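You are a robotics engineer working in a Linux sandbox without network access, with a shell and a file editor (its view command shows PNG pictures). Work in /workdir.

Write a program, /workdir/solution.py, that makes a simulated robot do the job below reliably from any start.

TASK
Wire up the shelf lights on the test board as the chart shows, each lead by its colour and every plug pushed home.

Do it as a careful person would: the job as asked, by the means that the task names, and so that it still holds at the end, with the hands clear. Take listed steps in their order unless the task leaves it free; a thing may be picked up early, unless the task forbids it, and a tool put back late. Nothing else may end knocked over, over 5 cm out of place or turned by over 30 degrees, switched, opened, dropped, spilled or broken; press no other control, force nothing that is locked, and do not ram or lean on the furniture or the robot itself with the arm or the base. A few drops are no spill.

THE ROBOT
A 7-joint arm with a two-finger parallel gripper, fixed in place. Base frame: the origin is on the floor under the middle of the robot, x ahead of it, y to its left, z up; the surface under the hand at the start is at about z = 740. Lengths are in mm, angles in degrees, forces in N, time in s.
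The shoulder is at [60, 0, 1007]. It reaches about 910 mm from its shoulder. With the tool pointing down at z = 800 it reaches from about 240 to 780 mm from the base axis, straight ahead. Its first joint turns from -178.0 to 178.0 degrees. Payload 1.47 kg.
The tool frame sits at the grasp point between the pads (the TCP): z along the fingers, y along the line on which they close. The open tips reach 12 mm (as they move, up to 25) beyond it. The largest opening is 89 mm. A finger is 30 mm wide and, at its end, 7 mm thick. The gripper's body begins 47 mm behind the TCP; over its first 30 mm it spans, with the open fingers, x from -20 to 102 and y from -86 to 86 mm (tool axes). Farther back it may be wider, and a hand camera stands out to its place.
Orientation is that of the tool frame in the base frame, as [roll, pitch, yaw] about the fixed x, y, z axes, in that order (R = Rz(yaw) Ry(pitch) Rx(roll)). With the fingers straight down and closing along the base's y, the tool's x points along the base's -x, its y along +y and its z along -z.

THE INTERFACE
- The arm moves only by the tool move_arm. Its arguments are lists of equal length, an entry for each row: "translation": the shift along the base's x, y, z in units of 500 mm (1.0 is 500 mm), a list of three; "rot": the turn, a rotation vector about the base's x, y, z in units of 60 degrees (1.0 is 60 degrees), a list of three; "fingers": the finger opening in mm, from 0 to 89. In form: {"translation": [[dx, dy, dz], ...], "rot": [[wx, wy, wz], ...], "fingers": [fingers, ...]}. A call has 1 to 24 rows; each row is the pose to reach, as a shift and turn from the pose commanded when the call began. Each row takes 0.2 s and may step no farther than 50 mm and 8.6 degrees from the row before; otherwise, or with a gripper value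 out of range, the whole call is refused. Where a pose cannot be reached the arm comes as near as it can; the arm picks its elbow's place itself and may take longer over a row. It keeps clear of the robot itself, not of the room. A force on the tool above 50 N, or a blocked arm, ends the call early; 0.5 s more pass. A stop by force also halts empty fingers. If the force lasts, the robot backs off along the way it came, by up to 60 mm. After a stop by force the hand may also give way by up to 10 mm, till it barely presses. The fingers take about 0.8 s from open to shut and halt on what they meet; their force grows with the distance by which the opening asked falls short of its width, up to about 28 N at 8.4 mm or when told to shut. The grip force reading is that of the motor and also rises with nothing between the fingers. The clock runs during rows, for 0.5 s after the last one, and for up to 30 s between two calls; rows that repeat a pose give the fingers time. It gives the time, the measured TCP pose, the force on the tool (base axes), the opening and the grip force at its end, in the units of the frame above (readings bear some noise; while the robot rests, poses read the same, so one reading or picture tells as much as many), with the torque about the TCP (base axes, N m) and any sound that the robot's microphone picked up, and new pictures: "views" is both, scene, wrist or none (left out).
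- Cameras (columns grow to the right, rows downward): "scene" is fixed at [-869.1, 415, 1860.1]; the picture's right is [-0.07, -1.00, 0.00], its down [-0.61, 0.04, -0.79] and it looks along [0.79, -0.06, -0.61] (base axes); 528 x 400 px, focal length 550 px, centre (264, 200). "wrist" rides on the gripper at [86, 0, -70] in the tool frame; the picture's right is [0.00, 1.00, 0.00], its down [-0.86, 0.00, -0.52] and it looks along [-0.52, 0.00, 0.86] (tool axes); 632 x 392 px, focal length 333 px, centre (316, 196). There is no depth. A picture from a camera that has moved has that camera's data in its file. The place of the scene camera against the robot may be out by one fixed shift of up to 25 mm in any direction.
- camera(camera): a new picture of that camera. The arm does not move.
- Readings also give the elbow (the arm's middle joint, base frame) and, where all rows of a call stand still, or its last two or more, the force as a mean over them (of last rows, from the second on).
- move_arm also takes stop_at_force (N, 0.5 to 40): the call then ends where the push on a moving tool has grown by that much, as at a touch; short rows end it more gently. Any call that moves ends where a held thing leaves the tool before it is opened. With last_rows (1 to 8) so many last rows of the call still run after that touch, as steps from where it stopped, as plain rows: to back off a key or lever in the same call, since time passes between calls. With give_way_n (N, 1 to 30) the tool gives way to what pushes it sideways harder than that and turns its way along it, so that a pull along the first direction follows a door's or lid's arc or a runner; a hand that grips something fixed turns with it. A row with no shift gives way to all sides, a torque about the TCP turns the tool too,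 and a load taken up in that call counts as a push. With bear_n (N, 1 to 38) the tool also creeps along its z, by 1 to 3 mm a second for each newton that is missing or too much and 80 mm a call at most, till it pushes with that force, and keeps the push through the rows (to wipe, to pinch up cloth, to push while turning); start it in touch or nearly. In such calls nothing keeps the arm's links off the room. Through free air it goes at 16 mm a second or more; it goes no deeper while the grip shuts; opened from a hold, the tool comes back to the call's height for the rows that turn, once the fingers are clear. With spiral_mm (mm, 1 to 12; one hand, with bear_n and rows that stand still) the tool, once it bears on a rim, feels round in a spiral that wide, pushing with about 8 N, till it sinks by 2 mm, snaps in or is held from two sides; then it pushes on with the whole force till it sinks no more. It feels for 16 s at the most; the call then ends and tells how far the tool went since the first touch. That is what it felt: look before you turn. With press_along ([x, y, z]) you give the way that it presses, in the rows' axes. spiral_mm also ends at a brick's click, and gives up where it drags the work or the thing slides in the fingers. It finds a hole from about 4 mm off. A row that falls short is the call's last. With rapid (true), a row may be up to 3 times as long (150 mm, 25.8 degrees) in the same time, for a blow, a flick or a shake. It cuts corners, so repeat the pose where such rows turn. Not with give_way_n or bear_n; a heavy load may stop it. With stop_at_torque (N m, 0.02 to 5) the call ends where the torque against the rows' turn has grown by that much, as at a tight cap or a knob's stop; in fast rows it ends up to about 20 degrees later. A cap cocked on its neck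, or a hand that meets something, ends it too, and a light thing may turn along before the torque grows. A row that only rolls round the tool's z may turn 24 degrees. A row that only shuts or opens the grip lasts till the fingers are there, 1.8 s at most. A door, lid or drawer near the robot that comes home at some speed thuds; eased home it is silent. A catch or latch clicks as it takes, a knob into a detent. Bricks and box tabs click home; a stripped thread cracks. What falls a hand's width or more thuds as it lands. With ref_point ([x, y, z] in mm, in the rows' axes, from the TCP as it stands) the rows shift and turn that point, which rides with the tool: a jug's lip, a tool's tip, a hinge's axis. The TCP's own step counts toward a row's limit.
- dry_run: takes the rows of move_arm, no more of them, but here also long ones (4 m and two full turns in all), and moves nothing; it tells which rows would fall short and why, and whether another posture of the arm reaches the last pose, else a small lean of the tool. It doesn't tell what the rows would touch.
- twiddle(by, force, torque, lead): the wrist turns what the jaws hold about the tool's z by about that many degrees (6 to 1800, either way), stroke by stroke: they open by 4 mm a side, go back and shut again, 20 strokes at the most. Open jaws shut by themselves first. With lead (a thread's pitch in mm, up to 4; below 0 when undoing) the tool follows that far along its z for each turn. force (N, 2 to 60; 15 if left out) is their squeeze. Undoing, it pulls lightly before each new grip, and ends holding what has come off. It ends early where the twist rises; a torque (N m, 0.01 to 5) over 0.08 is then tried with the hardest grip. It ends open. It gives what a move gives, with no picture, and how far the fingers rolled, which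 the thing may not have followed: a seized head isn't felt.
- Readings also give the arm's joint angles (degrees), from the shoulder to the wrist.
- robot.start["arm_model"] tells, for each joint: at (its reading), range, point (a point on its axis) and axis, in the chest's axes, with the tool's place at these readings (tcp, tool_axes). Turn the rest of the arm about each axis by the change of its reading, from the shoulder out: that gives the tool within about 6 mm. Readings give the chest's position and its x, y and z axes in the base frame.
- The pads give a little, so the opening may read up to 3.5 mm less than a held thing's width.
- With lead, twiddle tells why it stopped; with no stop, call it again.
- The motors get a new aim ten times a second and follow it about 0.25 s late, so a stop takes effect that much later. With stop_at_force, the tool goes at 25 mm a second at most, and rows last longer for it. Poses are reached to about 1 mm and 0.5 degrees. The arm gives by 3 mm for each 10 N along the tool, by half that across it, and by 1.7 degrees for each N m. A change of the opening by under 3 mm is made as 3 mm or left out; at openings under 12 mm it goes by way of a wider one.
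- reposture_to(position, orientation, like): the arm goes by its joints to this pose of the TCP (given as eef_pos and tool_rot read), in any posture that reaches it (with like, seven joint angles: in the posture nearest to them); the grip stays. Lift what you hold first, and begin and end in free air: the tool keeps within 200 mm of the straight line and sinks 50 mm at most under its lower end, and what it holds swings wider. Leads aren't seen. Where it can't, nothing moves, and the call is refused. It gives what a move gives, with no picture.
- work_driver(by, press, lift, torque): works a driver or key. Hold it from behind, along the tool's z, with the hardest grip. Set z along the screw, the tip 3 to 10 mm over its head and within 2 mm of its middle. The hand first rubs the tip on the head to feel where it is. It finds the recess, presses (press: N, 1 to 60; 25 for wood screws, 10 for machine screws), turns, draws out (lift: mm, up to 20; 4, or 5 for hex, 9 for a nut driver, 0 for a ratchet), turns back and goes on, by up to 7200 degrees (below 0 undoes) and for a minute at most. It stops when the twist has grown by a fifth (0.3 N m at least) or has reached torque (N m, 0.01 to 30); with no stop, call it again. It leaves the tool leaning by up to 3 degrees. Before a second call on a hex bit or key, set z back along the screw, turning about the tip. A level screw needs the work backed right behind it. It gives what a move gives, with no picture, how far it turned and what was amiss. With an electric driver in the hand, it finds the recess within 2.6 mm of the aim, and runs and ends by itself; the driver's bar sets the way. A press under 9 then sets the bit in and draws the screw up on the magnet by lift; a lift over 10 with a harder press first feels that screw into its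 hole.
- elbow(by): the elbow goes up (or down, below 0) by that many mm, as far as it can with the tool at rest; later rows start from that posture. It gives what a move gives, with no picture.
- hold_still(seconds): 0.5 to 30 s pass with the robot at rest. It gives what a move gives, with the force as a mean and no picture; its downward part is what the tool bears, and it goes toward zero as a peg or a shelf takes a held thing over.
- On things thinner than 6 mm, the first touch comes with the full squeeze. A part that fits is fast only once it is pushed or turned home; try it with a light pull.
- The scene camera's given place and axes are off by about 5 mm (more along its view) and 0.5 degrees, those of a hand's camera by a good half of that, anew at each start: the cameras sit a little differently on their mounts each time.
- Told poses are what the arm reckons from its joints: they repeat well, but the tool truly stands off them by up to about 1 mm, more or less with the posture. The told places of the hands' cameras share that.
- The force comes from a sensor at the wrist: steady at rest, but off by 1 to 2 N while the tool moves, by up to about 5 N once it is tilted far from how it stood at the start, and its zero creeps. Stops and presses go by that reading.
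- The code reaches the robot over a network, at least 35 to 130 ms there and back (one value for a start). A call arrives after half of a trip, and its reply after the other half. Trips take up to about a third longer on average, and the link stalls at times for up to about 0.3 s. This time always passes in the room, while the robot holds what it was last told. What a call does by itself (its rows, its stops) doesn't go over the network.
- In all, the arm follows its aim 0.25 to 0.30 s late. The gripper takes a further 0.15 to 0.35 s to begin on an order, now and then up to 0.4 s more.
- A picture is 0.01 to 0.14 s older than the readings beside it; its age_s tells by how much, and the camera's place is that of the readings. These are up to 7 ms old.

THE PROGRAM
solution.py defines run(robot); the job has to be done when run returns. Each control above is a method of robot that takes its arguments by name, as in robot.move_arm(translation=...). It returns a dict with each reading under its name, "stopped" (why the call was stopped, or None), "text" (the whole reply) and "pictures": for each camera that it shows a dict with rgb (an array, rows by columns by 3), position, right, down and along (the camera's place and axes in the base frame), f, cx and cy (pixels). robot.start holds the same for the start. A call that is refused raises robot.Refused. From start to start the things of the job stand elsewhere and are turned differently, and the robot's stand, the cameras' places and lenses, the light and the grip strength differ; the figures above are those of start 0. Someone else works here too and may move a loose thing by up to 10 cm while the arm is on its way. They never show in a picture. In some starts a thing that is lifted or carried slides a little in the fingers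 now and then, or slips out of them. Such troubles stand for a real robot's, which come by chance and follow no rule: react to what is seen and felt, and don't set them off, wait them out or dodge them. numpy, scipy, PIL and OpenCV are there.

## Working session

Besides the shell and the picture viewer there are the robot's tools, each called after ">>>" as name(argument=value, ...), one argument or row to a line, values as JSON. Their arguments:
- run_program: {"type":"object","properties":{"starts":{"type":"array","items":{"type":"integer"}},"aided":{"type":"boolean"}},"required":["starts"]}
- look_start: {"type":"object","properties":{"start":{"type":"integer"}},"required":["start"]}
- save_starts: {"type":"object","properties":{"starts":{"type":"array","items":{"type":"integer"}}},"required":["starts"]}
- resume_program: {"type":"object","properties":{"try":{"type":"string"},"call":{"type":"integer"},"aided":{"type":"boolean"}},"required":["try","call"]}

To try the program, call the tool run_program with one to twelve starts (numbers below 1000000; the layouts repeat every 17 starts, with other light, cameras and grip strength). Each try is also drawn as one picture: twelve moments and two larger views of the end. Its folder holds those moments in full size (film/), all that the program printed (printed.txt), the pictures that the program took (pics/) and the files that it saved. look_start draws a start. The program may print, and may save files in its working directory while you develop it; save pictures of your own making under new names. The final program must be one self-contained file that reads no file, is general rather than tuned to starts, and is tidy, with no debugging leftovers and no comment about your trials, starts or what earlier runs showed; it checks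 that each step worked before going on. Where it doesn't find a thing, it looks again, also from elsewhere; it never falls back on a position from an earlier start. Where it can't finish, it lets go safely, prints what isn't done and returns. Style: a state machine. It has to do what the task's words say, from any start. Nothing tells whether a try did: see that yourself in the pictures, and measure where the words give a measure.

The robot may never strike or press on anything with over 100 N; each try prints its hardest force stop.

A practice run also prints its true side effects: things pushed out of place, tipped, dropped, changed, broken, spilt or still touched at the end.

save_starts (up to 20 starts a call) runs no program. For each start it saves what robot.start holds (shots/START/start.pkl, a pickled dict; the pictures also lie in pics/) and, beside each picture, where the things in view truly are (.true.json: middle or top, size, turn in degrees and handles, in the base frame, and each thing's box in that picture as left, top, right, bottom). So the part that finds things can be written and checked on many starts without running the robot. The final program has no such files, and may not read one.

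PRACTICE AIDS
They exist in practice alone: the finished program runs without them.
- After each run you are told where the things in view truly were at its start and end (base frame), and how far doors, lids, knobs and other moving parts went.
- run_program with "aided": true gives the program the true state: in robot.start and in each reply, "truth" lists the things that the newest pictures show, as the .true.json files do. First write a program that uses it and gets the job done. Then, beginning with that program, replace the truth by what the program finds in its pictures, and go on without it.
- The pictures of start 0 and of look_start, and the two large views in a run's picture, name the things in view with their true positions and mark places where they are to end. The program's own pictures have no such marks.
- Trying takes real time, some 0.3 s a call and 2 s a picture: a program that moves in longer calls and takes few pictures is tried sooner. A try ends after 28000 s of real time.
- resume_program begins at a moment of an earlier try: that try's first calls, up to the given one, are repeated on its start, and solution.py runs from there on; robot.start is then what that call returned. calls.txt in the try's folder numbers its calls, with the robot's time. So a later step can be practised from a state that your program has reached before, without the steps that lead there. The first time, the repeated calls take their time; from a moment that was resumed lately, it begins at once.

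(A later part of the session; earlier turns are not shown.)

View /workdir/tmp/a.png

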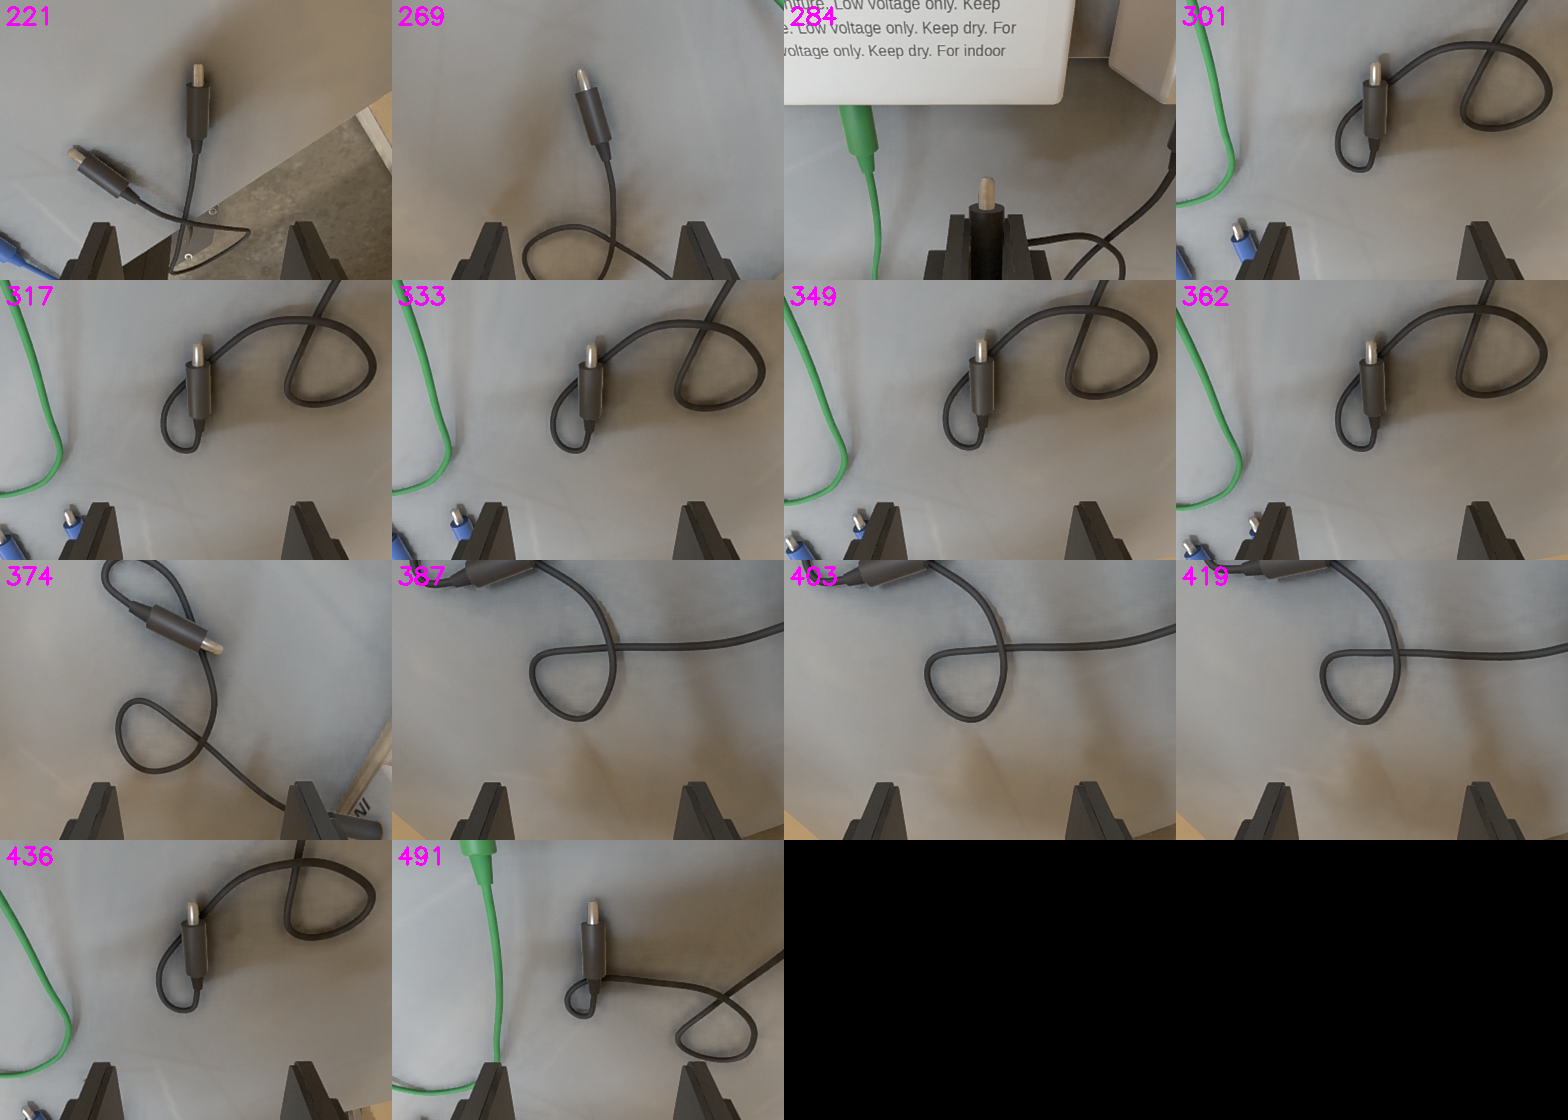

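>>> run_program(
  starts=[124,125,126,128,130],
)

```text
start 124: the program ran to its end; ended at 1038 s after 584 calls; force stops 0; side effects: none; picture: runs/024_start124/film.png
truly, at the start (base frame, mm): red lead middle [408.0, 31.0, 744.0]; red plug middle [523.0, 35.0, 746.0], turned -102.0 degrees; red plug middle [505.0, -26.0, 746.0], turned -105.0 degrees; yellow lead middle [394.0, 92.0, 742.0]; yellow plug middle [479.0, 168.0, 746.0], turned -65.0 degrees; yellow plug middle [506.0, 110.0, 746.0], turned -67.0 degrees; blue lead middle [365.0, -339.0, 742.0]; blue plug middle [466.0, -303.0, 746.0], turned -97.0 degrees; blue plug middle [459.0, -366.0, 746.0], turned -97.0 degrees; green lead middle [260.0, -404.0, 738.0]; green plug middle [364.0, -358.0, 747.0], turned -83.0 degrees; green plug middle [372.0, -421.0, 746.0], turned -83.0 degrees; black lead middle [379.0, -218.0, 742.0]; black plug middle [476.0, -157.0, 746.0], turned -74.0 degrees; black plug middle [494.0, -218.0, 746.0], turned -74.0 degrees
truly, at the end (base frame, mm): red lead middle [454.0, 43.0, 761.0]; red plug middle [551.0, 140.0, 784.0], turned -90.0 degrees; red plug middle [551.0, -55.0, 784.0], turned -90.0 degrees; yellow lead middle [447.0, -36.0, 761.0]; yellow plug middle [551.0, 35.0, 784.0], turned -90.0 degrees; yellow plug middle [551.0, -105.0, 784.0], turned -90.0 degrees; blue lead middle [460.0, -260.0, 759.0]; blue plug middle [551.0, -155.0, 784.0], turned -90.0 degrees; green lead middle [448.0, -321.0, 761.0]; green plug middle [551.0, -248.0, 785.0], turned -89.0 degrees; black lead middle [446.0, -478.0, 760.0]; black plug middle [551.0, -525.0, 784.0], turned -90.0 degrees; short divider middle [515.0, 313.0, 767.0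], turned 0.0 degrees; slotted block middle [515.0, 355.0, 749.0], turned -90.0 degrees; wiring chart middle [809.0, -103.0, 873.0], turned -86.0 degrees; compartment lid middle [350.0, 370.0, 752.0], turned -84.0 degrees
10 of 10 plugs are home.

start 125: the program ran to its end; ended at 811 s after 458 calls; force stops 0; side effects: none; picture: runs/024_start125/film.png
truly, at the start (base frame, mm): red lead middle [342.0, 341.0, 742.0]; red plug middle [354.0, 454.0, 746.0], turned -24.0 degrees; red plug middle [414.0, 430.0, 746.0], turned -22.0 degrees; yellow lead middle [171.0, 449.0, 742.0]; yellow plug middle [227.0, 548.0, 746.0], turned -46.0 degrees; yellow plug middle [272.0, 502.0, 746.0], turned -46.0 degrees; blue lead middle [516.0, 118.0, 742.0]; blue plug middle [598.0, 198.0, 746.0], turned -62.0 degrees; blue plug middle [628.0, 142.0, 746.0], turned -62.0 degrees; green lead middle [516.0, -11.0, 737.0]; green plug middle [594.0, 72.0, 746.0], turned -59.0 degrees; green plug middle [626.0, 17.0, 746.0], turned -59.0 degrees; black lead middle [338.0, 284.0, 743.0]; black plug middle [414.0, 369.0, 746.0], turned -57.0 degrees; black plug middle [448.0, 315.0, 746.0], turned -59.0 degrees
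truly, at the end (base frame, mm): red lead middle [326.0, 456.0, 761.0]; red plug middle [326.0, 595.0, 784.0], turned -45.0 degrees; red plug middle [464.0, 457.0, 784.0], turned -45.0 degrees; yellow lead middle [377.0, 396.0, 762.0]; yellow plug middle [400.0, 521.0, 784.0], turned -45.0 degrees; yellow plug middle [499.0, 422.0, 784.0], turned -45.0 degrees; blue lead middle [529.0, 250.0, 761.0]; blue plug middle [535.0, 386.0, 784.0], turned -45.0 degrees; blue plug middle [665.0, 255.0, 784.0], turned -45.0 degrees; green lead middle [575.0, 199.0, 760.0]; green plug middle [600.0, 320.0, 784.0], turned -45.0 degrees; green plug middle [701.0, 220.0, 784.0], turned -45.0 degrees; black lead middle [694.0, 79.0, 771.0]; black plug middle [796.0, 124.0, 784.0], turned 136.0 degrees; black plug middle [736.0, 185.0, 784.0], turned -45.0 degrees
10 of 10 plugs are home.

start 126: the program ran to its end; ended at 952 s after 549 calls; force stops 0; side effects: none; picture: runs/024_start126/film.png
truly, at the start (base frame, mm): red lead middle [382.0, -117.0, 742.0]; red plug middle [470.0, -45.0, 746.0], turned -67.0 degrees; red plug middle [495.0, -103.0, 746.0], turned -67.0 degrees; yellow lead middle [379.0, 104.0, 742.0]; yellow plug middle [493.0, 106.0, 746.0], turned -105.0 degrees; yellow plug middle [476.0, 44.0, 746.0], turned -105.0 degrees; blue lead middle [296.0, -441.0, 742.0]; blue plug middle [388.0, -374.0, 746.0], turned -70.0 degrees; blue plug middle [410.0, -433.0, 746.0], turned -70.0 degrees; green lead middle [396.0, -596.0, 742.0]; green plug middle [501.0, -550.0, 746.0], turned -82.0 degrees; green plug middle [509.0, -613.0, 746.0], turned -82.0 degrees; black lead middle [355.0, -223.0, 742.0]; black plug middle [465.0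, -194.0, 746.0], turned -91.0 degrees; black plug middle [463.0, -258.0, 746.0], turned -91.0 degrees
truly, at the end (base frame, mm): red lead middle [453.0, -58.0, 760.0]; red plug middle [551.0, 40.0, 784.0], turned -90.0 degrees; red plug middle [551.0, -155.0, 784.0], turned -90.0 degrees; yellow lead middle [463.0, -136.0, 766.0]; yellow plug middle [551.0, -205.0, 784.0], turned -90.0 degrees; yellow plug middle [551.0, -65.0, 784.0], turned -90.0 degrees; blue lead middle [451.0, -348.0, 761.0]; blue plug middle [551.0, -255.0, 784.0], turned -90.0 degrees; green lead middle [447.0, -418.0, 762.0]; black lead middle [446.0, -591.0, 760.0]; short divider middle [515.0, 213.0, 767.0], turned 0.0 degrees; slotted block middle [515.0, 255.0, 749.0], turned -90.0 degrees; compartment lid middle [350.0, 270.0, 752.0], turned -84.0 degrees; wiring chart middle [815.0, -281.0, 873.0], turned -100.0 degrees
10 of 10 plugs are home.

start 128: the program ran to its end; ended at 1066 s after 540 calls; force stops 0; side effects: none; picture: runs/024_start128/film.png
truly, at the start (base frame, mm): red lead middle [306.0, 312.0, 742.0]; red plug middle [390.0, 396.0, 746.0], turned -72.0 degrees; red plug middle [410.0, 335.0, 746.0], turned -72.0 degrees; yellow lead middle [198.0, 294.0, 742.0]; yellow plug middle [222.0, 405.0, 746.0], turned -28.0 degrees; yellow plug middle [277.0, 375.0, 746.0], turned -28.0 degrees; blue lead middle [426.0, 73.0, 743.0]; blue plug middle [527.0, 129.0, 746.0], turned -71.0 degrees; blue plug middle [539.0, 65.0, 746.0], turned -78.0 degrees; green lead middle [613.0, 32.0, 742.0]; green plug middle [657.0, 137.0, 746.0], turned -39.0 degrees; green plug middle [707.0, 97.0, 746.0], turned -39.0 degrees; black lead middle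 [439.0, 157.0, 742.0]; black plug middle [464.0, 269.0, 746.0], turned -26.0 degrees; black plug middle [519.0, 238.0, 746.0], turned -30.0 degrees
truly, at the end (base frame, mm): red lead middle [331.0, 381.0, 761.0]; red plug middle [326.0, 524.0, 784.0], turned -45.0 degrees; red plug middle [464.0, 386.0, 784.0], turned -45.0 degrees; yellow lead middle [385.0, 323.0, 770.0]; yellow plug middle [499.0, 351.0, 784.0], turned 135.0 degrees; yellow plug middle [400.0, 450.0, 784.0], turned -45.0 degrees; blue lead middle [529.0, 181.0, 759.0]; blue plug middle [535.0, 315.0, 784.0], turned -45.0 degrees; blue plug middle [665.0, 185.0, 784.0], turned -45.0 degrees; green lead middle [586.0, 122.0, 769.0]; green plug middle [701.0, 149.0, 784.0], turned 135.0 degrees; green plug middle [600.0, 250.0, 784.0], turned -45.0 degrees; black lead middle [693.0, 24.0, 760.0]; black plug middle [796.0, 54.0, 784.0], turned -45.0 degrees; black plug middle [736.0, 114.0, 784.0], turned -45.0 degrees; short divider middle [178.0, 621.0, 767.0], turned 45.0 degrees
10 of 10 plugs are home.

start 130: the program ran to its end; ended at 906 s after 519 calls; force stops 0; side effects: none; picture: runs/024_start130/film.png
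truly, at the start (base frame, mm): red lead middle [229.0, 320.0, 743.0]; red plug middle [324.0, 384.0, 746.0], turned -69.0 degrees; red plug middle [343.0, 323.0, 746.0], turned -72.0 degrees; yellow lead middle [186.0, 391.0, 743.0]; yellow plug middle [168.0, 503.0, 746.0], turned -6.0 degrees; yellow plug middle [232.0, 497.0, 746.0], turned -8.0 degrees; blue lead middle [484.0, 44.0, 742.0]; blue plug middle [525.0, 151.0, 746.0], turned -37.0 degrees; blue plug middle [576.0, 112.0, 746.0], turned -37.0 degrees; green lead middle [604.0, 37.0, 742.0]; green plug middle [641.0, 145.0, 746.0], turned -36.0 degrees; green plug middle [693.0, 107.0, 746.0], turned -36.0 degrees; black lead middle [415.0, 178.0, 742.0]; black plug middle [411.0, 292.0, 746.0], turned -14.0 degrees; black plug middle [473.0, 276.0, 746.0], turned -14.0 degrees; short divider middle [143.0, 656.0, 767.0], turned 45.0 degrees
truly, at the end (base frame, mm): red lead middle [290.0, 421.0, 761.0]; red plug middle [291.0, 559.0, 784.0], turned -45.0 degrees; red plug middle [429.0, 422.0, 784.0], turned -45.0 degrees; yellow lead middle [341.0, 362.0, 760.0]; yellow plug middle [365.0, 485.0, 784.0], turned -45.0 degrees; yellow plug middle [464.0, 386.0, 784.0], turned -45.0 degrees; blue lead middle [494.0, 215.0, 762.0]; blue plug middle [499.0, 351.0, 784.0], turned -45.0 degrees; blue plug middle [630.0, 220.0, 784.0], turned -45.0 degrees; green lead middle [541.0, 162.0, 762.0]; green plug middle [565.0, 285.0, 784.0], turned -45.0 degrees; green plug middle [665.0, 185.0, 784.0], turned -45.0 degrees; black lead middle [665.0, 50.0, 763.0]; black plug middle [761.0, 89.0, 784.0], turned -46.0 degrees; black plug middle [701.0, 149.0, 784.0], turned -45.0 degrees; wiring chart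 middle [720.0, 515.0, 873.0], turned -40.0 degrees
10 of 10 plugs are home.
```

```bash
cd /workdir; python - <<'E'
import glob,numpy as np,cv2
from PIL import Image
rows=[]
for run in ['024_start124','024_start126']:
    for p in sorted(glob.glob(f'/workdir/runs/{run}/pics/*wrist*.png'))[-3:]:
        im=np.asarray(Image.open(p).convert('RGB'))[0:90,50:-20]
        im=(255*(im/255.)**0.75).astype(np.uint8)
        im=cv2.resize(im,None,fx=2.6,fy=2.2,interpolation=cv2.INTER_CUBIC)
        cv2.putText(im,run[9:],(3,20),0,.7,(255,0,255),2);rows.append(im)
Image.fromarray(np.vstack(rows)).save('/workdir/tmp/a.png')
E
cmp solution.py tmp/final3.py && cmp solution.py runs/024_start130/solution.py && echo "final file = tested file"; cat runs/023*/printed.txt runs/024*/printed.txt | sort | uniq -c
```

```text
final file = tested file
     17 10 of 10 plugs are home.
      3 Setback with the black lead: a closer look did not show the plug as expected.
      6 Setback with the black lead: the fingers could not take hold.
      1 Setback with the black lead: the plug did not click.
      1 Setback with the black lead: the plug sits badly in the fingers.
      1 Setback with the green lead: the plug slid in the fingers.
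      1 Setback with the yellow lead: the plug sits badly in the fingers.
```

View /workdir/tmp/a.png

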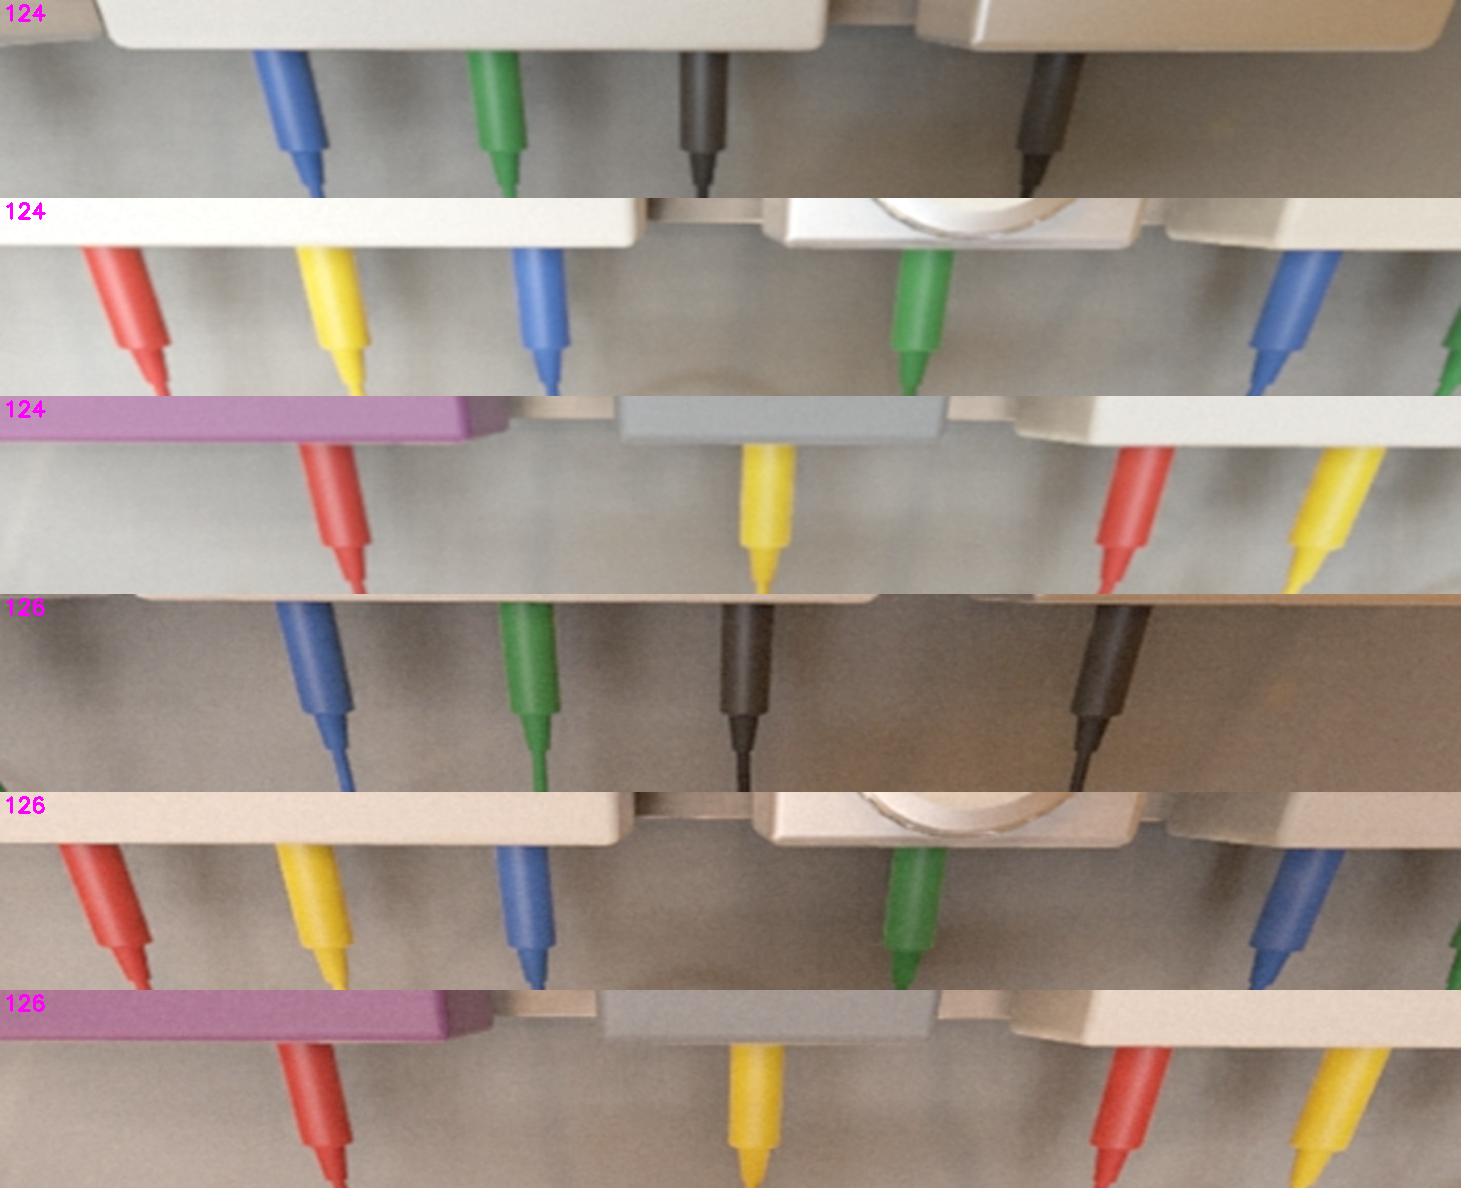

